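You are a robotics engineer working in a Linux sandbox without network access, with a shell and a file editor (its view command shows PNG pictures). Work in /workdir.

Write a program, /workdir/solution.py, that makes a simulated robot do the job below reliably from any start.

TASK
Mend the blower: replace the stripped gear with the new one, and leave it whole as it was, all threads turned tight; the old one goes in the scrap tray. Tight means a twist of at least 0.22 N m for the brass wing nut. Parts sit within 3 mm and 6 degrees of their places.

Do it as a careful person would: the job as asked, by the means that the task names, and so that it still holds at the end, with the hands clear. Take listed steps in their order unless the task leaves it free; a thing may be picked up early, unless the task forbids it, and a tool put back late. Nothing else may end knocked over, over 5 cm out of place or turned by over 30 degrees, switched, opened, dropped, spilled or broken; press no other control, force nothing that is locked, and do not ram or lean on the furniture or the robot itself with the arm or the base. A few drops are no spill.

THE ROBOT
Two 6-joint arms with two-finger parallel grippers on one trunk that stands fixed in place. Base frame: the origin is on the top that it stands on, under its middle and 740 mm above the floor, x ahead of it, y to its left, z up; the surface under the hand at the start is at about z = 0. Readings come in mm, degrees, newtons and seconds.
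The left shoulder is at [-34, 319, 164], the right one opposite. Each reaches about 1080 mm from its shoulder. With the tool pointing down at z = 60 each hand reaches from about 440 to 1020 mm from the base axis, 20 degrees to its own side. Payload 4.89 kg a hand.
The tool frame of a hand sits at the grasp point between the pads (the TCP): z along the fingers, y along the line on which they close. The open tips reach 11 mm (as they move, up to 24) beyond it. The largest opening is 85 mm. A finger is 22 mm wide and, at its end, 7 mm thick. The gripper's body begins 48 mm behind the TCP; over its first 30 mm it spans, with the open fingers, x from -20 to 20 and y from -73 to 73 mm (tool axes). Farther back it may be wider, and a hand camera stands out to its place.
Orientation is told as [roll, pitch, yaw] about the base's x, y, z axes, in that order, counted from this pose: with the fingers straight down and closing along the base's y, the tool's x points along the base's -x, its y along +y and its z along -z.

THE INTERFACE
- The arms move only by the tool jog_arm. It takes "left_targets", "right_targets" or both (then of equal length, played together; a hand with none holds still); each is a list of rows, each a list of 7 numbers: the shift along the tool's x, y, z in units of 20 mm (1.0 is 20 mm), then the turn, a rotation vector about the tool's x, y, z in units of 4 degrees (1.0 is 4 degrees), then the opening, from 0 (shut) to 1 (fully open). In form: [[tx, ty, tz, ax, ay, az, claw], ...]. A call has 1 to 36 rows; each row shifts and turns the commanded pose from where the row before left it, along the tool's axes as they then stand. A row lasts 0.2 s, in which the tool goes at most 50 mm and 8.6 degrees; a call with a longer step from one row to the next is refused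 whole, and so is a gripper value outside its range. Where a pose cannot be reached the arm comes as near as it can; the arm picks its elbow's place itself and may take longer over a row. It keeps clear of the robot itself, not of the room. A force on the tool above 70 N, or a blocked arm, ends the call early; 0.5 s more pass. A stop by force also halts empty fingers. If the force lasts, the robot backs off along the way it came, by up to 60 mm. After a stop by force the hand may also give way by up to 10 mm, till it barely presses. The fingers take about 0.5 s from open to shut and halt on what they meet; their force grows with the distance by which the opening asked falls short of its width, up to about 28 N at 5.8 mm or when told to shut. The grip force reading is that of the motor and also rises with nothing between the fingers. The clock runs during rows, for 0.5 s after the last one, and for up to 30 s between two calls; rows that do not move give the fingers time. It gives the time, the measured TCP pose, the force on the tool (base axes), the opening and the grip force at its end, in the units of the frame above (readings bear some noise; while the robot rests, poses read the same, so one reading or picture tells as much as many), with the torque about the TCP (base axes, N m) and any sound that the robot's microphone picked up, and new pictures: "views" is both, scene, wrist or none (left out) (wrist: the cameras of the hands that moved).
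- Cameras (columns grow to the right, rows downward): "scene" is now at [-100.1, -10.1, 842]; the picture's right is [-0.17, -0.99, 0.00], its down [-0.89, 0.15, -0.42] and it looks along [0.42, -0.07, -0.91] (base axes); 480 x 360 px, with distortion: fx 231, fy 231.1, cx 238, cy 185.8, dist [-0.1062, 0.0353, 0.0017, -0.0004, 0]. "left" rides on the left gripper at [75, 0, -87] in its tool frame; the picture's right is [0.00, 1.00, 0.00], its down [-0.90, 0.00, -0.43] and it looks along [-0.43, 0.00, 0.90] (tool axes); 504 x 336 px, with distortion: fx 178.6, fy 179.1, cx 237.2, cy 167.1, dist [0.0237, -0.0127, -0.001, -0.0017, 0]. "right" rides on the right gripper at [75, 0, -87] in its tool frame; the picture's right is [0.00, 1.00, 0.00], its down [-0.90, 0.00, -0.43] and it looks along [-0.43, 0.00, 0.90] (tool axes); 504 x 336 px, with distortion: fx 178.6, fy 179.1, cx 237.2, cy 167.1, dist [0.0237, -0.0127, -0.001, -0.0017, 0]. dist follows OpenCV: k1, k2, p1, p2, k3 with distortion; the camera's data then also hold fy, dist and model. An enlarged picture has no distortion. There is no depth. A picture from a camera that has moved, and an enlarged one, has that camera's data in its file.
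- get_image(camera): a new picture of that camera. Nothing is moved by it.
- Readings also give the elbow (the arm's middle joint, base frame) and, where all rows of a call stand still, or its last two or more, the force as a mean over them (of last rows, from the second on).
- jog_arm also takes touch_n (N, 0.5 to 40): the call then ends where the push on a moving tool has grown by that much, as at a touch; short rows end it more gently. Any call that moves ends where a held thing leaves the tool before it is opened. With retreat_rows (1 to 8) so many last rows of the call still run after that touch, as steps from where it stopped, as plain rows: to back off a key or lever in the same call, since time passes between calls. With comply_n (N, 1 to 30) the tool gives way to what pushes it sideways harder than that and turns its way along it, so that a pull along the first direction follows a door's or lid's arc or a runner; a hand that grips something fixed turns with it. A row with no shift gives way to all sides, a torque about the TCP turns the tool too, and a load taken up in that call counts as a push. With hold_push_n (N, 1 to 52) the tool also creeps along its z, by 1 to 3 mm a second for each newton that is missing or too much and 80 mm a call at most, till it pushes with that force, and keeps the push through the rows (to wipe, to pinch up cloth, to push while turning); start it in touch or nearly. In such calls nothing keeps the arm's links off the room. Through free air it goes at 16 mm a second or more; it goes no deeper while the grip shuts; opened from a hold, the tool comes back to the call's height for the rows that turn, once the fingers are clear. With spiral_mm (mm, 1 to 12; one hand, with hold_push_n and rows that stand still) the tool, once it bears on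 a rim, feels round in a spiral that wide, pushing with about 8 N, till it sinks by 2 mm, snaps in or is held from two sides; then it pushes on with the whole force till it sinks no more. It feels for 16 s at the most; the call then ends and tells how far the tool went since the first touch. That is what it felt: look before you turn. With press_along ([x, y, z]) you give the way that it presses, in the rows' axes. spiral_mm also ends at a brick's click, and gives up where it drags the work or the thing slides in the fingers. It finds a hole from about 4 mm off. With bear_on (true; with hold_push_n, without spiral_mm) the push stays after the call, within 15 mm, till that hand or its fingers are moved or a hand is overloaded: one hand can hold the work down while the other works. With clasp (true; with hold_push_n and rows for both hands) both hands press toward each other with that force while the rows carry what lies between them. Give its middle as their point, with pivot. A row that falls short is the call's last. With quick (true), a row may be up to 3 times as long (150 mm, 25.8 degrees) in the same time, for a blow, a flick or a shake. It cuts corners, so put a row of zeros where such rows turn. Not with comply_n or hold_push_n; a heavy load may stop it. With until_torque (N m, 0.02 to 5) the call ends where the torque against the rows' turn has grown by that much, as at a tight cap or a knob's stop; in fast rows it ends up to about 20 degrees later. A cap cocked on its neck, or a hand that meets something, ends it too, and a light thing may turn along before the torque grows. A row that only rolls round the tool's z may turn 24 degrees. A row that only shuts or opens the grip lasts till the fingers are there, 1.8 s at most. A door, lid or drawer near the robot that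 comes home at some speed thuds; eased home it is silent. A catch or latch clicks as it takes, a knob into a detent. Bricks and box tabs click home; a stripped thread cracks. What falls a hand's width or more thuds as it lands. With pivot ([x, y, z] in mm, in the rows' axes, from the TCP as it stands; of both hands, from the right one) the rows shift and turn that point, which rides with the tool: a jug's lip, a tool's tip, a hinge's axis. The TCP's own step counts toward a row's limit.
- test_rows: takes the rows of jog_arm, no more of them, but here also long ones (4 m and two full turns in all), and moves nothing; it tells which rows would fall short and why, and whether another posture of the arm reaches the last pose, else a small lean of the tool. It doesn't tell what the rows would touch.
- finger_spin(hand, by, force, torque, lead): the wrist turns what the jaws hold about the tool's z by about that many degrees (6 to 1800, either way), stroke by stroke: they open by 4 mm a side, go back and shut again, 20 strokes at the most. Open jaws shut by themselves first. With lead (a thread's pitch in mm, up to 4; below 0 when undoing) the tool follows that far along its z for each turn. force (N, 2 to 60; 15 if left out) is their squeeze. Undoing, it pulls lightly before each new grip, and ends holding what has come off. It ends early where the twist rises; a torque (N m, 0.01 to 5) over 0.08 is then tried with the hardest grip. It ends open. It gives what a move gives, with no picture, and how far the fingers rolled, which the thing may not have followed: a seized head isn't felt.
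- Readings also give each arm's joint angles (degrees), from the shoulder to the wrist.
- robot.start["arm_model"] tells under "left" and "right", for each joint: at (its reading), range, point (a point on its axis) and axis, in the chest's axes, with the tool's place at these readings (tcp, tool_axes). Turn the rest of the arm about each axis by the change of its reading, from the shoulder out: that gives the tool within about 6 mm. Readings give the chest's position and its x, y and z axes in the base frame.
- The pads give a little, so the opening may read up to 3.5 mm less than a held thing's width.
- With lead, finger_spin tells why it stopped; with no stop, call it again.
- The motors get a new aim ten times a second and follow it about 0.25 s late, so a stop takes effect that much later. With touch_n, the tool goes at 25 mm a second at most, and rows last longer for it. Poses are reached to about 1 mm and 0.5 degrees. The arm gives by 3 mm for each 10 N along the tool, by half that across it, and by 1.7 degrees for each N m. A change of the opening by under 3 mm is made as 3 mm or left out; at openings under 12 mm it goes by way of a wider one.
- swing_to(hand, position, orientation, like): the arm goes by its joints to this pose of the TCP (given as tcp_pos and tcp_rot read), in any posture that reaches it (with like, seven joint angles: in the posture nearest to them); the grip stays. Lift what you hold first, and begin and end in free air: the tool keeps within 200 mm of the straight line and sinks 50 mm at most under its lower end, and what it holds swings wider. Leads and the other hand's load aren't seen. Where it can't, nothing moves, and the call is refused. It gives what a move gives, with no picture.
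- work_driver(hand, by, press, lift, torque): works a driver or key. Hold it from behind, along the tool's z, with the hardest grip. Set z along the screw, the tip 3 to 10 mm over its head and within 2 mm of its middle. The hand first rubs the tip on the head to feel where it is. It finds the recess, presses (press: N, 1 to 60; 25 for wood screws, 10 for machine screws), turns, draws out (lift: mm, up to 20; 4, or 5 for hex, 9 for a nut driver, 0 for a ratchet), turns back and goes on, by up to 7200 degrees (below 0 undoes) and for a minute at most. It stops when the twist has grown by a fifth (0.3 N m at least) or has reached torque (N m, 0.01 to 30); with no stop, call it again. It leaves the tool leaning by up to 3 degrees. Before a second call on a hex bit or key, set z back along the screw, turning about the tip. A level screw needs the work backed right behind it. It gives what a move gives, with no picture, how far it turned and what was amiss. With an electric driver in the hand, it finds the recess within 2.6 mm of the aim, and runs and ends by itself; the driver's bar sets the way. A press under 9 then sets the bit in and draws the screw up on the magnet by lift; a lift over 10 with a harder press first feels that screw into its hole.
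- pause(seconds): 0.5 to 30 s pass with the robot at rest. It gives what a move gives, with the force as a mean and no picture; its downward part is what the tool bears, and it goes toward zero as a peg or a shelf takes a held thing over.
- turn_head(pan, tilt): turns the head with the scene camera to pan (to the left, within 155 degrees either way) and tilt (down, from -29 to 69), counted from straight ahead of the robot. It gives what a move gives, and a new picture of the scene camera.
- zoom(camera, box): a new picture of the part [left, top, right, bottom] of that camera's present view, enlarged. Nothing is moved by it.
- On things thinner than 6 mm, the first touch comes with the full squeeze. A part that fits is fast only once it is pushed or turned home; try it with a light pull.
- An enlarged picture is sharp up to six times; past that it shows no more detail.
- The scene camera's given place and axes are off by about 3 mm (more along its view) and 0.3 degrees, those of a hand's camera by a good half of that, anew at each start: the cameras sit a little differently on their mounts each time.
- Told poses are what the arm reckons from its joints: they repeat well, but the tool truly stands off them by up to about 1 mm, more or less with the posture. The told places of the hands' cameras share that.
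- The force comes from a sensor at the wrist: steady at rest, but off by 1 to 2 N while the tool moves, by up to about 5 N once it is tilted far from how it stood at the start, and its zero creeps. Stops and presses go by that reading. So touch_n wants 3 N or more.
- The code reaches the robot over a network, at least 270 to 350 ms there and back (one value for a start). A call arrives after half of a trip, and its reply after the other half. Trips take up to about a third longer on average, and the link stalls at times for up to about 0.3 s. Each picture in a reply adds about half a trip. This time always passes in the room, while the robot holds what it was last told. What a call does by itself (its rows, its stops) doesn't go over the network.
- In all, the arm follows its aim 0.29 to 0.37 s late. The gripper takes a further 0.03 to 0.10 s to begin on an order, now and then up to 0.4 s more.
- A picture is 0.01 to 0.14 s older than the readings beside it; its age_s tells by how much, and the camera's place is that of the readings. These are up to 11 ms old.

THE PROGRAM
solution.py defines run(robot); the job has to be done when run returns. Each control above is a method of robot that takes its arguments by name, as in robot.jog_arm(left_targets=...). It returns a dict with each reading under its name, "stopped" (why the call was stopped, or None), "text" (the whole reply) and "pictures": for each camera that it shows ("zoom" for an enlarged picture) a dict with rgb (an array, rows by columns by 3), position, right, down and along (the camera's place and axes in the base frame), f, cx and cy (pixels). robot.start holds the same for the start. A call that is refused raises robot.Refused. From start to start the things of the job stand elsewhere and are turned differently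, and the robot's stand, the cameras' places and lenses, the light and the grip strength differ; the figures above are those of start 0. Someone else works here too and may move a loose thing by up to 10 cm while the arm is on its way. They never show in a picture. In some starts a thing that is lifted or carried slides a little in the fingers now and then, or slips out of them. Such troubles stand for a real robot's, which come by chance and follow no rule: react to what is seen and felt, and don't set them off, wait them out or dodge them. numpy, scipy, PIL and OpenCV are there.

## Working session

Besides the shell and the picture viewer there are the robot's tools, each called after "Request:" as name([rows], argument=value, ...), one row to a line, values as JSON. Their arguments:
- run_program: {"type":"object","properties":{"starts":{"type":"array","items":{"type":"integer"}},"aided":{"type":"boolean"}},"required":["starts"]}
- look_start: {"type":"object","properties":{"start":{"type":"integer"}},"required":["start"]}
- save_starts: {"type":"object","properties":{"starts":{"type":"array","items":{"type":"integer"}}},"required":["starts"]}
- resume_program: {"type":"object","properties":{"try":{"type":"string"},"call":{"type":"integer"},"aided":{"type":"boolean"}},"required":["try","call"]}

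Start 0 reads:
time: 0.0
left_tcp_pos: [383.1, -63.2, 329.6]
left_tcp_rot: [0.0, 0.0, 0.0]
left_ft_force: [0.0, 0.0, 0.0]
left_moment: [0.0, 0.0, 0.0]
left_finger_gap: 85.1
left_gripper_force: 0.1
left_joint angles: [42.9, 10.0, 0.0, 81.6, 91.6, 90.0, 42.9]
left_elbow: [109.0, 365.0, 582.9]
right_tcp_pos: [293.0, -373.2, 306.0]
right_tcp_rot: [-0.1, 0.0, 0.0]
right_ft_force: [0.0, 0.0, 0.0]
right_moment: [0.0, 0.0, 0.0]
right_finger_gap: 85.1
right_gripper_force: 0.0
right_joint angles: [-22.8, -42.8, 0.0, 122.2, 79.4, 90.1, -22.8]
right_elbow: [-202.9, -302.0, 476.0]
chest position: [0.0, 0.1, 164.1]
chest axes: [[1.0, 0.0, 0.0], [0.0, 1.0, 0.0], [0.0, 0.0, 1.0]]
head pan, tilt: [-9.5, 65.0]
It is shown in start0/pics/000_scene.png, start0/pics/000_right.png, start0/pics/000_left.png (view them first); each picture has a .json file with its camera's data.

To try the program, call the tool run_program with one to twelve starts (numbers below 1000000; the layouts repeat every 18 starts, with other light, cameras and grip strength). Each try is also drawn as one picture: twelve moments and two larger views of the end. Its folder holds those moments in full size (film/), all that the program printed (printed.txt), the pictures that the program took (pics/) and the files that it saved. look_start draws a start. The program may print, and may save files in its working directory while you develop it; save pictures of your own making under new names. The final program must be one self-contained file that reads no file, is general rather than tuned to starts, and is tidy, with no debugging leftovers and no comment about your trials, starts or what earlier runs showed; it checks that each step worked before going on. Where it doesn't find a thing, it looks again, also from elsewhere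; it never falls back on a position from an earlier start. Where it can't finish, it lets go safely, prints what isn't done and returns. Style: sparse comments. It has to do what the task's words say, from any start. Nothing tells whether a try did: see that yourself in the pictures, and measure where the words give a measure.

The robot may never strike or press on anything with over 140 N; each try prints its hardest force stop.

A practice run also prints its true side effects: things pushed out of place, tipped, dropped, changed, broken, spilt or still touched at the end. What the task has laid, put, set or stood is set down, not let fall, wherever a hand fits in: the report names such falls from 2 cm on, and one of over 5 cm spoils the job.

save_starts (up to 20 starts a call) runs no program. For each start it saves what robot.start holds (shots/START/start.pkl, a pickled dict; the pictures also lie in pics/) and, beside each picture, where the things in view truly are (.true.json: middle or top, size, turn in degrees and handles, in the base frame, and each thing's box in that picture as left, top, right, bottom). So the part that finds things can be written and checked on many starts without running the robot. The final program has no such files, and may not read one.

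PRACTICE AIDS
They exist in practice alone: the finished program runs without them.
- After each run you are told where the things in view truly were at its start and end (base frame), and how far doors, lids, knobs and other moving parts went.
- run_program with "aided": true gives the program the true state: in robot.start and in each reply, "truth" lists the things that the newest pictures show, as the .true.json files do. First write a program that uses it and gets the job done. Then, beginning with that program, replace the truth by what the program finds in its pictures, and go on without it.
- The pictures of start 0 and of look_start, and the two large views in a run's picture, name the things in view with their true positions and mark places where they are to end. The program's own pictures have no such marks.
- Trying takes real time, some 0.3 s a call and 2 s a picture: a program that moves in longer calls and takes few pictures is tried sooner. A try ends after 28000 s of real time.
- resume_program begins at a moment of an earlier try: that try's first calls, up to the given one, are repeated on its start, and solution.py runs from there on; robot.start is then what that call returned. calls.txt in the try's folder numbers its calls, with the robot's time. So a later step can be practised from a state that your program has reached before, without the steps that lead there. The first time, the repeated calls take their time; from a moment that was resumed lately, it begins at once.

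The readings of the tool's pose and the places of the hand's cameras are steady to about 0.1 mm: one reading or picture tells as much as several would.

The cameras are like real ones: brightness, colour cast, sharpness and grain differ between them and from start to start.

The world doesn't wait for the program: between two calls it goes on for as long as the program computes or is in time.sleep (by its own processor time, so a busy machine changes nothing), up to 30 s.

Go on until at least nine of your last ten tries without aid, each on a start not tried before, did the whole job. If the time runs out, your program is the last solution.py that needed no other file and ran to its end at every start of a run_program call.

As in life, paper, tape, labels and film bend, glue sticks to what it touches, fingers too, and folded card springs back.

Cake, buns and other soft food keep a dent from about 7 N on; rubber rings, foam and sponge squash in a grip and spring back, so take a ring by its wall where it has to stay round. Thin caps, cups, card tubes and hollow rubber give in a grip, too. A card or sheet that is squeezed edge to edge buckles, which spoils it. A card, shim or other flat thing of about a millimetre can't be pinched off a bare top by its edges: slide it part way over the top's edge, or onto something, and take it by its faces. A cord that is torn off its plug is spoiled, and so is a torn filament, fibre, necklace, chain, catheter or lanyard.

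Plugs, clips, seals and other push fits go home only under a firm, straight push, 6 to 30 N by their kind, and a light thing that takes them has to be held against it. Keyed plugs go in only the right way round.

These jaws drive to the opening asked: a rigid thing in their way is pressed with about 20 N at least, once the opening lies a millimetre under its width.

```bash
cd /workdir; ls -laR . | head -50; cat start0/pics/*.json
```

```text
.:
total 16
drwxr-xr-x  4 agent agent 4096 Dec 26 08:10 .
drwxr-xr-x 22 root  root  4096 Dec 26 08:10 ..
drwxr-xr-x  2 agent agent 4096 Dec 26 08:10 pics
drwxr-xr-x  3 agent agent 4096 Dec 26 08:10 start0

./pics:
total 8
drwxr-xr-x 2 agent agent 4096 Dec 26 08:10 .
drwxr-xr-x 4 agent agent 4096 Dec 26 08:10 ..

./start0:
total 12
drwxr-xr-x 3 agent agent 4096 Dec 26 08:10 .
drwxr-xr-x 4 agent agent 4096 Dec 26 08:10 ..
drwxr-xr-x 2 agent agent 4096 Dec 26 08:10 pics

./start0/pics:
total 704
drwxr-xr-x 2 agent agent   4096 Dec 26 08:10 .
drwxr-xr-x 3 agent agent   4096 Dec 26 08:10 ..
-rw-r--r-- 1 agent agent    272 Jan  1  1970 000_left.json
-rw-r--r-- 1 agent agent 210684 Jan  1  1970 000_left.png
-rw-r--r-- 1 agent agent    270 Jan  1  1970 000_right.json
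-rw-r--r-- 1 agent agent 228362 Jan  1  1970 000_right.png
-rw-r--r-- 1 agent agent    276 Jan  1  1970 000_scene.json
-rw-r--r-- 1 agent agent 254713 Jan  1  1970 000_scene.png
{"position": [308.3, -62.9, 417.1], "right": [-0.0004, 1.0, 0.0018], "down": [0.9023, -0.0004, 0.4312], "along": [0.4312, 0.0017, -0.9023], "f": 178.6, "cx": 237.2, "cy": 167.1, "fy": 179.1, "dist": [0.0237, -0.0127, -0.001, -0.0017, 0], "model": "radial", "age_s": 0.024}{"position": [217.5, -373.0, 394.0], "right": [-0.0007, 1.0, -0.0004], "down": [0.9025, 0.0009, 0.4307], "along": [0.4307, -0.0, -0.9024], "f": 178.6, "cx": 237.2, "cy": 167.1, "fy": 179.1, "dist": [0.0237, -0.0127, -0.001, -0.0017, 0], "model": "radial", "age_s": 0.04}{"position": [-100.1, -10.1, 842.0], "right": [-0.1658, -0.9862, 0.0], "down": [-0.8936, 0.1502, -0.4231], "along": [0.4172, -0.0701, -0.9061], "f": 231.0, "cx": 238.0, "cy": 185.8, "fy": 231.1, "dist": [-0.1062, 0.0353, 0.0017, -0.0004, 0], "model": "radial", "age_s": 0.017}
```

View /workdir/start0/pics/000_scene.png

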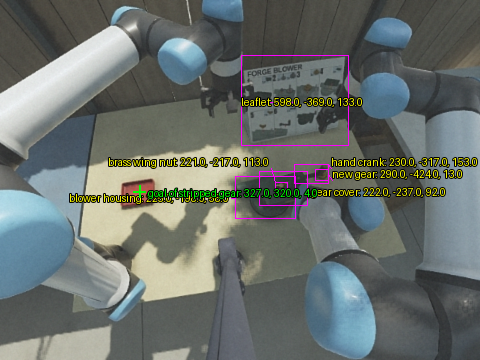

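View /workdir/start0/pics/000_right.png

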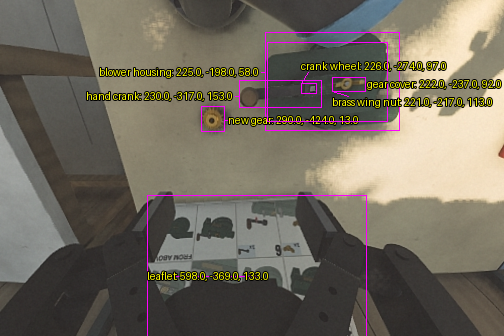

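View /workdir/start0/pics/000_left.png

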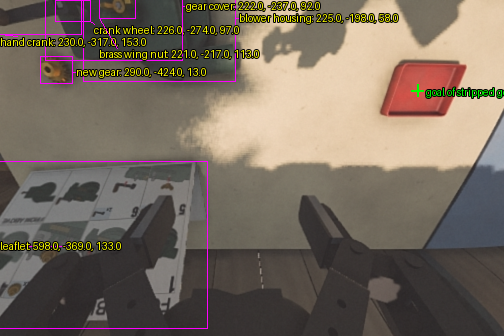

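Request:
save_starts(starts=[0,1,2,3,4,5,6,7,8,9,10,11,12,13,14,15,16,17])

```text
shots/0: start.pkl, pics/000_scene.true.json, pics/000_right.true.json, pics/000_left.true.json
shots/1: start.pkl, pics/000_scene.true.json, pics/000_right.true.json, pics/000_left.true.json
shots/2: start.pkl, pics/000_scene.true.json, pics/000_right.true.json, pics/000_left.true.json
shots/3: start.pkl, pics/000_scene.true.json, pics/000_right.true.json, pics/000_left.true.json
shots/4: start.pkl, pics/000_scene.true.json, pics/000_right.true.json, pics/000_left.true.json
shots/5: start.pkl, pics/000_scene.true.json, pics/000_right.true.json, pics/000_left.true.json
shots/6: start.pkl, pics/000_scene.true.json, pics/000_right.true.json, pics/000_left.true.json
shots/7: start.pkl, pics/000_scene.true.json, pics/000_right.true.json, pics/000_left.true.json
shots/8: start.pkl, pics/000_scene.true.json, pics/000_right.true.json, pics/000_left.true.json
shots/9: start.pkl, pics/000_scene.true.json, pics/000_right.true.json, pics/000_left.true.json
shots/10: start.pkl, pics/000_scene.true.json, pics/000_right.true.json, pics/000_left.true.json
shots/11: start.pkl, pics/000_scene.true.json, pics/000_right.true.json, pics/000_left.true.json
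shots/12: start.pkl, pics/000_scene.true.json, pics/000_right.true.json, pics/000_left.true.json
shots/13: start.pkl, pics/000_scene.true.json, pics/000_right.true.json, pics/000_left.true.json
shots/14: start.pkl, pics/000_scene.true.json, pics/000_right.true.json, pics/000_left.true.json
shots/15: start.pkl, pics/000_scene.true.json, pics/000_right.true.json, pics/000_left.true.json
shots/16: start.pkl, pics/000_scene.true.json, pics/000_right.true.json, pics/000_left.true.json
shots/17: start.pkl, pics/000_scene.true.json, pics/000_right.true.json, pics/000_left.true.json
```

```bash
cd /workdir; nproc; free -g; python3 -c "import numpy, scipy, cv2, PIL, sys; print(sys.version, numpy.__version__, scipy.__version__, cv2.__version__, PIL.__version__)"; pip list 2>/dev/null | head -50
```

```text
2
               total        used        free      shared  buff/cache   available
Mem:               3           0           3           0           0           3
Swap:              0           0           0
3.13.15 (main, Aug  5 2026, 12:25:43) [GCC 15.3.0] 2.3.5 1.16.1 4.12.0 12.3.0
```

```bash
cd /workdir; ls -R shots/0; cat shots/0/pics/*.true.json; python3 -c "
import pickle
s=pickle.load(open('shots/0/start.pkl','rb'))
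for k,v in s.items():
    if k=='pictures':
        for c,p in v.items(): print(c,{a:(b if a!='rgb' else b.shape) for a,b in p.items()})
    else: print(k,v)
"
```

```text
shots/0:
pics
start.pkl

shots/0/pics:
000_left.json
000_left.png
000_left.true.json
000_right.json
000_right.png
000_right.true.json
000_scene.json
000_scene.png
000_scene.true.json
{"time_s": 0.0, "things": [{"name": "blower housing", "centre": [225.0, -198.0, 58.0], "size": [248.0, 171.0, 116.0], "yaw": -84.0, "tilt": 0, "foot_top_z": [0.0, 116.0], "box": [83, -44, 235, 81]}, {"name": "new gear", "centre": [290.0, -424.0, 13.0], "size": [49.0, 49.0, 25.0], "yaw": -108.0, "tilt": 0, "foot_top_z": [0.0, 25.0], "box": [40, 56, 72, 83]}, {"name": "crank wheel", "centre": [226.0, -274.0, 97.0], "size": [74.0, 74.0, 86.0], "yaw": -84.0, "tilt": 0, "foot_top_z": [54.0, 141.0], "box": [55, 0, 90, 21]}, {"name": "gear cover", "centre": [222.0, -237.0, 92.0], "size": [172.0, 96.0, 20.0], "yaw": -84.0, "tilt": 0, "foot_top_z": [82.0, 102.0], "box": [45, -38, 182, 60]}, {"name": "hand crank", "centre": [230.0, -317.0, 153.0], "size": [104.0, 22.0, 62.0], "yaw": -84.0, "tilt": 3, "foot_top_z": [120.0, 187.0], "box": [-47, -13, 81, 34]}, {"name": "brass wing nut", "centre": [221.0, -217.0, 113.0], "size": [42.0, 19.0, 21.0], "yaw": -84.0, "tilt": 0, "foot_top_z": [102.0, 123.0], "box": [99, -2, 135, 18]}, {"name": "scrap tray", "top": [327.0, 320.0, 4.0], "size": [120.0, 90.0], "yaw": -90.0}, {"name": "leaflet", "centre": [598.0, -369.0, 133.0], "size": [420.0, 193.0, 265.0], "yaw": -86.0, "tilt": 0, "foot_top_z": [0.0, 265.0], "box": [-64, 161, 207, 328]}]}{"time_s": 0.0, "things": [{"name": "blower housing", "centre": [225.0, -198.0, 58.0], "size": [248.0, 171.0, 116.0], "yaw": -84.0, "tilt": 0, "foot_top_z":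 [0.0, 116.0], "box": [265, 32, 399, 130]}, {"name": "new gear", "centre": [290.0, -424.0, 13.0], "size": [49.0, 49.0, 25.0], "yaw": -108.0, "tilt": 0, "foot_top_z": [0.0, 25.0], "box": [201, 106, 224, 131]}, {"name": "crank wheel", "centre": [226.0, -274.0, 97.0], "size": [74.0, 74.0, 86.0], "yaw": -84.0, "tilt": 0, "foot_top_z": [54.0, 141.0], "box": [301, 83, 316, 93]}, {"name": "gear cover", "centre": [222.0, -237.0, 92.0], "size": [172.0, 96.0, 20.0], "yaw": -84.0, "tilt": 0, "foot_top_z": [82.0, 102.0], "box": [267, 42, 387, 121]}, {"name": "hand crank", "centre": [230.0, -317.0, 153.0], "size": [104.0, 22.0, 62.0], "yaw": -84.0, "tilt": 3, "foot_top_z": [120.0, 187.0], "box": [239, 80, 321, 107]}, {"name": "brass wing nut", "centre": [221.0, -217.0, 113.0], "size": [42.0, 19.0, 21.0], "yaw": -84.0, "tilt": 0, "foot_top_z": [102.0, 123.0], "box": [332, 77, 365, 91]}, {"name": "scrap tray", "top": [327.0, 320.0, 4.0], "size": [120.0, 90.0], "yaw": -90.0}, {"name": "leaflet", "centre": [598.0, -369.0, 133.0], "size": [420.0, 193.0, 265.0], "yaw": -86.0, "tilt": 0, "foot_top_z": [0.0, 265.0], "box": [147, 195, 366, 362]}]}{"time_s": 0.0, "things": [{"name": "blower housing", "centre": [225.0, -198.0, 58.0], "size": [248.0, 171.0, 116.0], "yaw": -84.0, "tilt": 0, "foot_top_z": [0.0, 116.0], "box": [235, 176, 295, 218]}, {"name": "new gear", "centre": [290.0, -424.0, 13.0], "size": [49.0, 49.0, 25.0], "yaw": -108.0, "tilt": 0, "foot_top_z": [0.0, 25.0], "box": [315, 169, 328, 180]}, {"name": "crank wheel", "centre": [226.0, -274.0, 97.0], "size": [74.0, 74.0, 86.0], "yaw": -84.0, "tilt": 0, "foot_top_z": [54.0, 141.0]}, {"name": "gear cover", "centre": [222.0, -237.0, 92.0], "size": [172.0, 96.0, 20.0], "yaw": -84.0, "tilt": 0, "foot_top_z": [82.0, 102.0], "box": [259,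 171, 307, 205]}, {"name": "hand crank", "centre": [230.0, -317.0, 153.0], "size": [104.0, 22.0, 62.0], "yaw": -84.0, "tilt": 3, "foot_top_z": [120.0, 187.0], "box": [294, 164, 328, 183]}, {"name": "brass wing nut", "centre": [221.0, -217.0, 113.0], "size": [42.0, 19.0, 21.0], "yaw": -84.0, "tilt": 0, "foot_top_z": [102.0, 123.0], "box": [275, 182, 287, 189]}, {"name": "scrap tray", "top": [327.0, 320.0, 4.0], "size": [120.0, 90.0], "yaw": -90.0}, {"name": "leaflet", "centre": [598.0, -369.0, 133.0], "size": [420.0, 193.0, 265.0], "yaw": -86.0, "tilt": 0, "foot_top_z": [0.0, 265.0], "box": [241, 55, 348, 145]}]}stopped None
text time: 0.0
left_tcp_pos: [383.1, -63.2, 329.6]
left_tcp_rot: [0.0, 0.0, 0.0]
left_ft_force: [0.0, 0.0, 0.0]
left_moment: [0.0, 0.0, 0.0]
left_finger_gap: 85.1
left_gripper_force: 0.1
left_joint angles: [42.9, 10.0, 0.0, 81.6, 91.6, 90.0, 42.9]
left_elbow: [109.0, 365.0, 582.9]
right_tcp_pos: [293.0, -373.2, 306.0]
right_tcp_rot: [-0.1, 0.0, 0.0]
right_ft_force: [0.0, 0.0, 0.0]
right_moment: [0.0, 0.0, 0.0]
right_finger_gap: 85.1
right_gripper_force: 0.0
right_joint angles: [-22.8, -42.8, 0.0, 122.2, 79.4, 90.1, -22.8]
right_elbow: [-202.9, -302.0, 476.0]
chest position: [0.0, 0.1, 164.1]
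chest axes: [[1.0, 0.0, 0.0], [0.0, 1.0, 0.0], [0.0, 0.0, 1.0]]
head pan, tilt: [-9.5, 65.0]
time 0.0
left_tcp_pos [383.1, -63.2, 329.6]
left_tcp_rot [0.0, 0.0, 0.0]
left_ft_force [0.0, 0.0, 0.0]
left_moment [0.0, 0.0, 0.0]
left_finger_gap 85.1
left_gripper_force 0.1
left_joint angles [42.9, 10.0, 0.0, 81.6, 91.6, 90.0, 42.9]
left_elbow [109.0, 365.0, 582.9]
right_tcp_pos [293.0, -373.2, 306.0]
right_tcp_rot [-0.1, 0.0, 0.0]
right_ft_force [0.0, 0.0, 0.0]
right_moment [0.0, 0.0, 0.0]
right_finger_gap 85.1
right_gripper_force 0.0
right_joint angles [-22.8, -42.8, 0.0, 122.2, 79.4, 90.1, -22.8]
right_elbow [-202.9, -302.0, 476.0]
chest position [0.0, 0.1, 164.1]
chest axes [[1.0, 0.0, 0.0], [0.0, 1.0, 0.0], [0.0, 0.0, 1.0]]
head pan, tilt [-9.5, 65.0]
scene {'position': array([-100.1,  -10.1,  842. ]), 'right': array([-0.1658, -0.9862,  0.    ]), 'down': array([-0.8936,  0.1502, -0.4231]), 'along': array([ 0.4172, -0.0701, -0.9061]), 'f': 231.0, 'cx': 238.0, 'cy': 185.8, 'fy': 231.1, 'dist': array([-0.1062,  0.0353,  0.0017, -0.0004,  0.    ]), 'model': 'radial', 'age_s': 0.017, 'rgb': (360, 480, 3)}
right {'position': array([ 217.5, -373. ,  394. ]), 'right': array([-7.e-04,  1.e+00, -4.e-04]), 'down': array([9.025e-01, 9.000e-04, 4.307e-01]), 'along': array([ 0.4307, -0.    , -0.9024]), 'f': 178.6, 'cx': 237.2, 'cy': 167.1, 'fy': 179.1, 'dist': array([ 0.0237, -0.0127, -0.001 , -0.0017,  0.    ]), 'model': 'radial', 'age_s': 0.04, 'rgb': (336, 504, 3)}
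left {'position': array([308.3, -62.9, 417.1]), 'right': array([-4.0e-04,  1.0e+00,  1.8e-03]), 'down': array([ 9.023e-01, -4.000e-04,  4.312e-01]), 'along': array([ 0.4312,  0.0017, -0.9023]), 'f': 178.6, 'cx': 237.2, 'cy': 167.1, 'fy': 179.1, 'dist': array([ 0.0237, -0.0127, -0.001 , -0.0017,  0.    ]), 'model': 'radial', 'age_s': 0.024, 'rgb': (336, 504, 3)}
arm_model {'left': {'at': [42.89, 10.01, 0.0, 81.58, 91.56, 89.99, 42.85], 'range': [[-170.0, 170.0], [-95.0, 112.0], [0.0, 0.0], [2.0, 164.0], [-66.0, 273.0], [-170.0, 170.0], [-175.0, 175.0]], 'point': [[60.0, 420.0, 0.0], [-33.9, 318.9, 0.0], [-33.9, 318.9, 0.0], [109.4, 364.6, 418.6], [396.5, 97.9, 407.6], [310.0, 4.8, 407.6], [383.2, -63.2, 307.6]], 'axis': [[0.0, 0.0, -1.0], [0.6806, 0.7326, 0.0], [0.0, 0.0, 0.0], [0.6806, 0.7326, 0.0], [-0.6806, -0.7326, 0.0], [0.7326, -0.6806, -0.0005], [0.0005, -0.0003, 1.0]], 'slides': [False, False, False, False, False, False, False], 'tcp': [383.2, -63.2, 165.5], 'tool_axes': [[-1.0, 0.0007, 0.0005], [0.0007, 1.0, 0.0003], [-0.0005, 0.0003, -1.0]]}, 'right': {'at': [-22.85, -42.77, 0.0, 122.18, 79.41, 90.12, -22.85], 'range': [[-170.0, 170.0], [-95.0, 112.0], [0.0, 0.0], [2.0, 164.0], [-66.0, 273.0], [-170.0, 170.0], [-175.0, 175.0]], 'point': [[60.0, -420.0, 0.0], [113.6, -292.8, 0.0], [113.6, -292.8, 0.0], [-203.2, -301.5, 312.0], [151.9, -451.1, 384.1], [201.2, -334.1, 384.1], [293.3, -373.1, 284.1]], 'axis': [[0.0, 0.0, 1.0], [0.3883, 0.9215, 0.0], [0.0, 0.0, 0.0], [0.3883, 0.9215, 0.0], [-0.3883, -0.9215, 0.0], [-0.9216, 0.3883, 0.0001], [-0.0008, -0.0018, -1.0]], 'slides': [False, False, False, False, False, False, False], 'tcp': [293.1, -373.3, 142.0], 'tool_axes': [[-1.0, 0.0, 0.0008], [0.0, 1.0, -0.0018], [-0.0008, -0.0018, -1.0]]}}
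```

```bash
cd /workdir; python3 -c "
import json,pickle,glob
for i in range(18):
    s=pickle.load(open(f'shots/{i}/start.pkl','rb'))
    T={}
    for f in glob.glob(f'shots/{i}/pics/*.true.json'):
        for t in json.load(open(f))['things']: T[t['name']]=t
    print(i,'L',s['left_tcp_pos'],s['left_tcp_rot'],'R',s['right_tcp_pos'],s['right_tcp_rot'],s['head pan, tilt'],s['chest position'], s['scene' ] if 'scene' in s else '')
    for n,t in T.items(): print('   ',n,t.get('centre',t.get('top')),t['size'],t['yaw'],t.get('tilt'),t.get('foot_top_z'))
"
python3 -c "
from PIL import Image
W=Image.new('RGB',(480*4,360*5))
for i in range(18):
    W.paste(Image.open(f'/workdir/shots/{i}/pics/000_scene.png'),(480*(i%4),360*(i//4)))
W.save('/tmp/all.png')
"
```

```text
0 L [383.1, -63.2, 329.6] [0.0, 0.0, 0.0] R [293.0, -373.2, 306.0] [-0.1, 0.0, 0.0] [-9.5, 65.0] [0.0, 0.1, 164.1] 
    blower housing [225.0, -198.0, 58.0] [248.0, 171.0, 116.0] -84.0 0 [0.0, 116.0]
    new gear [290.0, -424.0, 13.0] [49.0, 49.0, 25.0] -108.0 0 [0.0, 25.0]
    crank wheel [226.0, -274.0, 97.0] [74.0, 74.0, 86.0] -84.0 0 [54.0, 141.0]
    gear cover [222.0, -237.0, 92.0] [172.0, 96.0, 20.0] -84.0 0 [82.0, 102.0]
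    hand crank [230.0, -317.0, 153.0] [104.0, 22.0, 62.0] -84.0 3 [120.0, 187.0]
    brass wing nut [221.0, -217.0, 113.0] [42.0, 19.0, 21.0] -84.0 0 [102.0, 123.0]
    scrap tray [327.0, 320.0, 4.0] [120.0, 90.0] -90.0 None None
    leaflet [598.0, -369.0, 133.0] [420.0, 193.0, 265.0] -86.0 0 [0.0, 265.0]
1 L [558.9, 47.9, 321.0] [0.0, 0.0, 0.0] R [465.3, -467.8, 346.3] [0.0, 0.0, 0.0] [-8.2, 64.7] [-0.0, -0.0, 164.0] 
    blower housing [307.0, -86.0, 58.0] [248.0, 171.0, 116.0] -46.0 0 [0.0, 116.0]
    new gear [419.0, -315.0, 13.0] [49.0, 49.0, 25.0] -43.0 0 [0.0, 25.0]
    crank wheel [355.0, -145.0, 97.0] [74.0, 74.0, 86.0] -46.0 0 [54.0, 141.0]
    gear cover [329.0, -118.0, 92.0] [172.0, 96.0, 20.0] -46.0 0 [82.0, 102.0]
    hand crank [385.0, -176.0, 153.0] [104.0, 22.0, 62.0] -46.0 3 [120.0, 187.0]
    brass wing nut [315.0, -103.0, 113.0] [42.0, 19.0, 21.0] -46.0 0 [102.0, 123.0]
    scrap tray [108.0, 77.0, 4.0] [120.0, 90.0] -48.0 None None
    leaflet [581.0, -25.0, 133.0] [420.0, 193.0, 265.0] -41.0 0 [0.0, 265.0]
2 L [481.8, 526.0, 374.4] [0.1, -0.2, 0.0] R [560.2, -14.4, 322.1] [0.0, 0.1, 0.2] [6.8, 59.3] [0.0, 0.1, 164.1] 
    blower housing [378.0, 157.0, 58.0] [248.0, 171.0, 116.0] -143.0 0 [0.0, 116.0]
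    new gear [259.0, -270.0, 13.0] [49.0, 49.0, 25.0] -100.0 0 [0.0, 25.0]
    crank wheel [313.0, 117.0, 97.0] [74.0, 74.0, 86.0] -143.0 0 [54.0, 141.0]
    gear cover [343.0, 140.0, 92.0] [172.0, 96.0, 20.0] -143.0 0 [82.0, 102.0]
    hand crank [278.0, 92.0, 153.0] [104.0, 22.0, 62.0] -143.0 3 [120.0, 187.0]
    brass wing nut [359.0, 152.0, 113.0] [42.0, 19.0, 21.0] -143.0 0 [102.0, 123.0]
    scrap tray [327.0, 420.0, 12.0] [130.0, 100.0, 24.0] -90.0 0 [0.0, 24.0]
    leaflet [619.0, -315.0, 133.0] [420.0, 193.0, 265.0] -86.0 0 [0.0, 265.0]
3 L [518.4, 215.5, 342.9] [-0.1, -0.2, 0.0] R [515.2, -223.0, 375.4] [0.0, 0.0, -0.1] [-3.3, 67.9] [-0.1, -0.1, 163.9] 
    blower housing [179.0, 20.0, 58.0] [248.0, 171.0, 116.0] -87.0 0 [0.0, 116.0]
    new gear [226.0, -452.0, 13.0] [49.0, 49.0, 25.0] -96.0 0 [0.0, 25.0]
    gear cover [175.0, -18.0, 92.0] [172.0, 96.0, 20.0] -87.0 0 [82.0, 102.0]
    hand crank [179.0, -99.0, 153.0] [104.0, 22.0, 62.0] -87.0 3 [120.0, 187.0]
    brass wing nut [174.0, 2.0, 113.0] [42.0, 19.0, 21.0] -87.0 0 [102.0, 123.0]
    scrap tray [227.0, 320.0, 4.0] [120.0, 90.0] -90.0 None None
    leaflet [437.0, -381.0, 133.0] [420.0, 193.0, 265.0] -93.0 0 [0.0, 265.0]
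4 L [601.1, 539.3, 339.6] [0.0, 0.0, 0.0] R [469.1, -71.5, 400.7] [0.0, 0.0, 0.0] [5.6, 61.1] [-0.1, -0.0, 164.1] 
    blower housing [328.0, 147.0, 58.0] [248.0, 171.0, 116.0] -144.0 0 [0.0, 116.0]
    new gear [214.0, -368.0, 13.0] [49.0, 49.0, 25.0] -89.0 0 [0.0, 25.0]
    crank wheel [263.0, 108.0, 97.0] [74.0, 74.0, 86.0] -144.0 0 [54.0, 141.0]
    gear cover [293.0, 130.0, 92.0] [172.0, 96.0, 20.0] -144.0 0 [82.0, 102.0]
    hand crank [228.0, 83.0, 153.0] [104.0, 22.0, 62.0] -144.0 3 [120.0, 187.0]
    brass wing nut [310.0, 142.0, 113.0] [42.0, 19.0, 21.0] -144.0 0 [102.0, 123.0]
    scrap tray [327.0, 420.0, 12.0] [130.0, 100.0, 24.0] -90.0 0 [0.0, 24.0]
    leaflet [645.0, -163.0, 133.0] [420.0, 193.0, 265.0] -94.0 0 [0.0, 265.0]
5 L [508.7, 486.4, 396.6] [0.0, 0.0, -0.1] R [554.9, -80.1, 325.0] [0.0, 0.1, -0.4] [11.0, 65.6] [-0.1, 0.1, 164.1] 
    blower housing [207.0, 125.0, 58.0] [248.0, 171.0, 116.0] -67.0 0 [0.0, 116.0]
    new gear [272.0, -359.0, 13.0] [49.0, 49.0, 25.0] -93.0 0 [0.0, 25.0]
    gear cover [216.0, 87.0, 92.0] [172.0, 96.0, 20.0] -67.0 0 [82.0, 102.0]
    hand crank [248.0, 13.0, 153.0] [104.0, 22.0, 62.0] -67.0 3 [120.0, 187.0]
    brass wing nut [208.0, 105.0, 113.0] [42.0, 19.0, 21.0] -67.0 0 [102.0, 123.0]
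    scrap tray [277.0, 370.0, 4.0] [120.0, 90.0] -90.0 None None
    leaflet [575.0, -353.0, 133.0] [420.0, 193.0, 265.0] -94.0 0 [0.0, 265.0]
6 L [597.5, 494.1, 377.2] [0.0, 0.0, 0.0] R [558.7, -52.2, 325.4] [0.0, 0.1, -0.2] [4.1, 59.9] [-0.1, -0.1, 163.9] 
    blower housing [483.0, 159.0, 58.0] [248.0, 171.0, 116.0] -150.0 0 [0.0, 116.0]
    new gear [166.0, -286.0, 13.0] [49.0, 49.0, 25.0] -100.0 0 [0.0, 25.0]
    crank wheel [414.0, 127.0, 97.0] [74.0, 74.0, 86.0] -150.0 0 [54.0, 141.0]
    gear cover [447.0, 145.0, 92.0] [172.0, 96.0, 20.0] -150.0 0 [82.0, 102.0]
    hand crank [377.0, 106.0, 153.0] [104.0, 22.0, 62.0] -150.0 3 [120.0, 187.0]
    brass wing nut [464.0, 155.0, 113.0] [42.0, 19.0, 21.0] -150.0 0 [102.0, 123.0]
    scrap tray [327.0, 420.0, 4.0] [120.0, 90.0] -90.0 None None
    leaflet [630.0, -259.0, 133.0] [420.0, 193.0, 265.0] -92.0 0 [0.0, 265.0]
7 L [474.1, -27.4, 385.0] [0.0, 0.0, 0.0] R [217.3, -321.9, 401.1] [0.0, -0.1, 0.1] [-11.3, 61.7] [-0.1, -0.2, 163.9] 
    blower housing [197.0, -184.0, 58.0] [248.0, 171.0, 116.0] -77.0 0 [0.0, 116.0]
    new gear [265.0, -528.0, 13.0] [49.0, 49.0, 25.0] -92.0 0 [0.0, 25.0]
    gear cover [199.0, -222.0, 92.0] [172.0, 96.0, 20.0] -77.0 0 [82.0, 102.0]
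    hand crank [217.0, -301.0, 153.0] [104.0, 22.0, 62.0] -77.0 3 [120.0, 187.0]
    brass wing nut [194.0, -203.0, 113.0] [42.0, 19.0, 21.0] -77.0 0 [102.0, 123.0]
    scrap tray [177.0, 270.0, 4.0] [120.0, 90.0] -90.0 None None
    leaflet [500.0, -444.0, 133.0] [420.0, 193.0, 265.0] -98.0 0 [0.0, 265.0]
8 L [526.8, 562.5, 399.9] [0.0, 0.0, 0.0] R [388.4, -10.4, 380.9] [0.0, 0.0, -0.1] [11.2, 59.9] [0.1, -0.2, 164.0] 
    blower housing [350.0, 173.0, 58.0] [248.0, 171.0, 116.0] -110.0 0 [0.0, 116.0]
    new gear [360.0, -306.0, 13.0] [49.0, 49.0, 25.0] -92.0 0 [0.0, 25.0]
    crank wheel [317.0, 104.0, 97.0] [74.0, 74.0, 86.0] -110.0 0 [54.0, 141.0]
    gear cover [330.0, 140.0, 92.0] [172.0, 96.0, 20.0] -110.0 0 [82.0, 102.0]
    hand crank [303.0, 64.0, 153.0] [104.0, 22.0, 62.0] -110.0 3 [120.0, 187.0]
    brass wing nut [337.0, 158.0, 113.0] [42.0, 19.0, 21.0] -110.0 0 [102.0, 123.0]
    scrap tray [277.0, 470.0, 4.0] [120.0, 90.0] -90.0 None None
    leaflet [632.0, -206.0, 133.0] [420.0, 193.0, 265.0] -90.0 0 [0.0, 265.0]
9 L [472.8, -44.2, 419.2] [0.0, 0.0, 0.0] R [316.4, -354.4, 350.0] [-0.2, 0.0, 0.0] [-2.7, 62.0] [0.0, 0.1, 164.0] 
    blower housing [320.0, -241.0, 58.0] [248.0, 171.0, 116.0] -135.0 0 [0.0, 116.0]
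    new gear [202.0, -371.0, 13.0] [49.0, 49.0, 25.0] -96.0 0 [0.0, 25.0]
    crank wheel [262.0, -290.0, 97.0] [74.0, 74.0, 86.0] -135.0 0 [54.0, 141.0]
    gear cover [289.0, -263.0, 92.0] [172.0, 96.0, 20.0] -135.0 0 [82.0, 102.0]
    hand crank [232.0, -321.0, 153.0] [104.0, 22.0, 62.0] -135.0 3 [120.0, 187.0]
    brass wing nut [303.0, -249.0, 113.0] [42.0, 19.0, 21.0] -135.0 0 [102.0, 123.0]
    scrap tray [277.0, 270.0, 4.0] [120.0, 90.0] -90.0 None None
    leaflet [607.0, -373.0, 133.0] [420.0, 193.0, 265.0] -83.0 0 [0.0, 265.0]
10 L [546.0, 127.9, 312.2] [0.0, 0.0, -0.1] R [574.3, -390.7, 321.7] [-0.1, 0.0, 0.0] [-13.2, 62.3] [0.0, 0.1, 164.0] 
    blower housing [223.0, 28.0, 58.0] [248.0, 171.0, 116.0] -87.0 0 [0.0, 116.0]
    gear cover [219.0, -11.0, 92.0] [172.0, 96.0, 20.0] -87.0 0 [82.0, 102.0]
    hand crank [223.0, -91.0, 153.0] [104.0, 22.0, 62.0] -87.0 3 [120.0, 187.0]
    brass wing nut [217.0, 9.0, 113.0] [42.0, 19.0, 21.0] -87.0 0 [102.0, 123.0]
    scrap tray [177.0, 270.0, 4.0] [120.0, 90.0] -90.0 None None
    leaflet [441.0, -450.0, 133.0] [420.0, 193.0, 265.0] -92.0 0 [0.0, 265.0]
11 L [386.4, -39.5, 353.3] [0.0, 0.0, 0.0] R [368.2, -423.1, 403.9] [0.0, 0.0, 0.0] [-20.8, 63.7] [0.0, 0.1, 164.0] 
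    blower housing [262.0, -263.0, 58.0] [248.0, 171.0, 116.0] -107.0 0 [0.0, 116.0]
    new gear [304.0, -390.0, 13.0] [49.0, 49.0, 25.0] -70.0 0 [0.0, 25.0]
    crank wheel [233.0, -334.0, 97.0] [74.0, 74.0, 86.0] -107.0 0 [54.0, 141.0]
    gear cover [244.0, -298.0, 92.0] [172.0, 96.0, 20.0] -107.0 0 [82.0, 102.0]
    hand crank [221.0, -375.0, 153.0] [104.0, 22.0, 62.0] -107.0 3 [120.0, 187.0]
    brass wing nut [250.0, -279.0, 113.0] [42.0, 19.0, 21.0] -107.0 0 [102.0, 123.0]
    scrap tray [204.0, 21.0, 12.0] [130.0, 100.0, 24.0] -106.0 0 [0.0, 24.0]
    leaflet [593.0, -47.0, 133.0] [420.0, 193.0, 265.0] -34.0 0 [0.0, 265.0]
12 L [557.1, -61.6, 343.2] [0.0, 0.1, -0.1] R [415.6, -441.8, 405.4] [0.0, 0.0, 0.0] [-8.8, 67.4] [0.0, 0.0, 163.9] 
    blower housing [202.0, -135.0, 58.0] [248.0, 171.0, 116.0] -55.0 0 [0.0, 116.0]
    new gear [296.0, -378.0, 13.0] [49.0, 49.0, 25.0] -104.0 0 [0.0, 25.0]
    crank wheel [240.0, -201.0, 97.0] [74.0, 74.0, 86.0] -55.0 0 [54.0, 141.0]
    gear cover [218.0, -170.0, 92.0] [172.0, 96.0, 20.0] -55.0 0 [82.0, 102.0]
    hand crank [265.0, -236.0, 153.0] [104.0, 22.0, 62.0] -55.0 3 [120.0, 187.0]
    brass wing nut [207.0, -154.0, 113.0] [42.0, 19.0, 21.0] -55.0 0 [102.0, 123.0]
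    scrap tray [277.0, 270.0, 4.0] [120.0, 90.0] -90.0 None None
    leaflet [522.0, -412.0, 133.0] [420.0, 193.0, 265.0] -82.0 0 [0.0, 265.0]
13 L [447.4, 477.3, 339.2] [0.0, 0.0, 0.0] R [473.6, 24.4, 387.5] [0.0, 0.0, 0.0] [0.4, 64.3] [0.1, -0.1, 164.1] 
    blower housing [275.0, 140.0, 58.0] [248.0, 171.0, 116.0] -118.0 0 [0.0, 116.0]
    new gear [168.0, -340.0, 13.0] [49.0, 49.0, 25.0] -97.0 0 [0.0, 25.0]
    crank wheel [233.0, 77.0, 97.0] [74.0, 74.0, 86.0] -118.0 0 [54.0, 141.0]
    gear cover [251.0, 110.0, 92.0] [172.0, 96.0, 20.0] -118.0 0 [82.0, 102.0]
    hand crank [213.0, 39.0, 153.0] [104.0, 22.0, 62.0] -118.0 3 [120.0, 187.0]
    brass wing nut [260.0, 127.0, 113.0] [42.0, 19.0, 21.0] -118.0 0 [102.0, 123.0]
    scrap tray [277.0, 420.0, 12.0] [130.0, 100.0, 24.0] -90.0 0 [0.0, 24.0]
    leaflet [621.0, -185.0, 133.0] [420.0, 193.0, 265.0] -91.0 0 [0.0, 265.0]
14 L [474.5, -29.9, 390.6] [-0.1, -0.1, -0.1] R [435.6, -512.4, 342.7] [-0.1, -0.1, 0.0] [-1.1, 68.4] [-0.0, 0.0, 164.0] 
    blower housing [182.0, -194.0, 58.0] [248.0, 171.0, 116.0] -36.0 0 [0.0, 116.0]
    new gear [292.0, -302.0, 13.0] [49.0, 49.0, 25.0] -85.0 0 [0.0, 25.0]
    crank wheel [239.0, -244.0, 97.0] [74.0, 74.0, 86.0] -36.0 0 [54.0, 141.0]
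    gear cover [209.0, -222.0, 92.0] [172.0, 96.0, 20.0] -36.0 0 [82.0, 102.0]
    hand crank [274.0, -269.0, 153.0] [104.0, 22.0, 62.0] -36.0 3 [120.0, 187.0]
    brass wing nut [193.0, -210.0, 113.0] [42.0, 19.0, 21.0] -36.0 0 [102.0, 123.0]
    scrap tray [277.0, 370.0, 4.0] [120.0, 90.0] -90.0 None None
    leaflet [556.0, -351.0, 133.0] [420.0, 193.0, 265.0] -102.0 0 [0.0, 265.0]
15 L [560.6, -11.8, 350.5] [0.0, 0.0, 0.0] R [352.5, -487.2, 395.1] [0.0, 0.0, 0.0] [-11.6, 65.5] [-0.0, 0.1, 164.1] 
    blower housing [235.0, -116.0, 58.0] [248.0, 171.0, 116.0] -49.0 0 [0.0, 116.0]
    new gear [285.0, -354.0, 13.0] [49.0, 49.0, 25.0] -90.0 0 [0.0, 25.0]
    crank wheel [280.0, -178.0, 97.0] [74.0, 74.0, 86.0] -47.0 0 [54.0, 141.0]
    gear cover [256.0, -150.0, 92.0] [172.0, 96.0, 20.0] -49.0 0 [82.0, 102.0]
    hand crank [310.0, -209.0, 154.0] [104.0, 22.0, 62.0] -47.0 3 [120.0, 187.0]
    brass wing nut [242.0, -134.0, 113.0] [42.0, 19.0, 21.0] -49.0 0 [102.0, 123.0]
    scrap tray [296.0, 132.0, 4.0] [120.0, 90.0] 180.0 None None
    leaflet [622.0, -238.0, 133.0] [420.0, 193.0, 265.0] -93.0 0 [0.0, 265.0]
16 L [386.6, -34.6, 385.2] [0.0, 0.1, 0.0] R [479.9, -551.8, 357.5] [0.0, 0.1, 0.0] [-32.8, 60.4] [-0.1, -0.1, 163.9] 
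    blower housing [191.0, -200.0, 58.0] [248.0, 171.0, 116.0] -35.0 0 [0.0, 116.0]
    new gear [364.0, -338.0, 13.0] [49.0, 49.0, 25.0] -76.0 0 [0.0, 25.0]
    crank wheel [250.0, -248.0, 97.0] [74.0, 74.0, 86.0] -35.0 0 [54.0, 141.0]
    gear cover [219.0, -227.0, 92.0] [172.0, 96.0, 20.0] -35.0 0 [82.0, 102.0]
    hand crank [285.0, -273.0, 153.0] [104.0, 22.0, 62.0] -35.0 3 [120.0, 187.0]
    brass wing nut [203.0, -215.0, 113.0] [42.0, 19.0, 21.0] -35.0 0 [102.0, 123.0]
    scrap tray [272.0, 75.0, 12.0] [130.0, 100.0, 24.0] -147.0 0 [0.0, 24.0]
    leaflet [591.0, -277.0, 133.0] [420.0, 193.0, 265.0] -105.0 0 [0.0, 265.0]
17 L [558.6, 52.2, 332.3] [0.0, 0.0, 0.0] R [492.4, -404.6, 388.1] [0.0, 0.1, -0.1] [-6.1, 71.2] [0.0, 0.0, 164.0] 
    blower housing [214.0, -70.0, 58.0] [248.0, 171.0, 116.0] -38.0 0 [0.0, 116.0]
    new gear [394.0, -208.0, 13.0] [49.0, 49.0, 25.0] -60.0 0 [0.0, 25.0]
    crank wheel [270.0, -122.0, 97.0] [74.0, 74.0, 86.0] -38.0 0 [54.0, 141.0]
    gear cover [240.0, -99.0, 92.0] [172.0, 96.0, 20.0] -38.0 0 [82.0, 102.0]
    hand crank [304.0, -148.0, 153.0] [104.0, 22.0, 62.0] -38.0 3 [120.0, 187.0]
    brass wing nut [224.0, -87.0, 113.0] [42.0, 19.0, 21.0] -38.0 0 [102.0, 123.0]
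    scrap tray [14.0, 173.0, 4.0] [120.0, 90.0] 28.0 None None
    leaflet [496.0, 47.0, 133.0] [420.0, 193.0, 265.0] -41.0 0 [0.0, 265.0]
```

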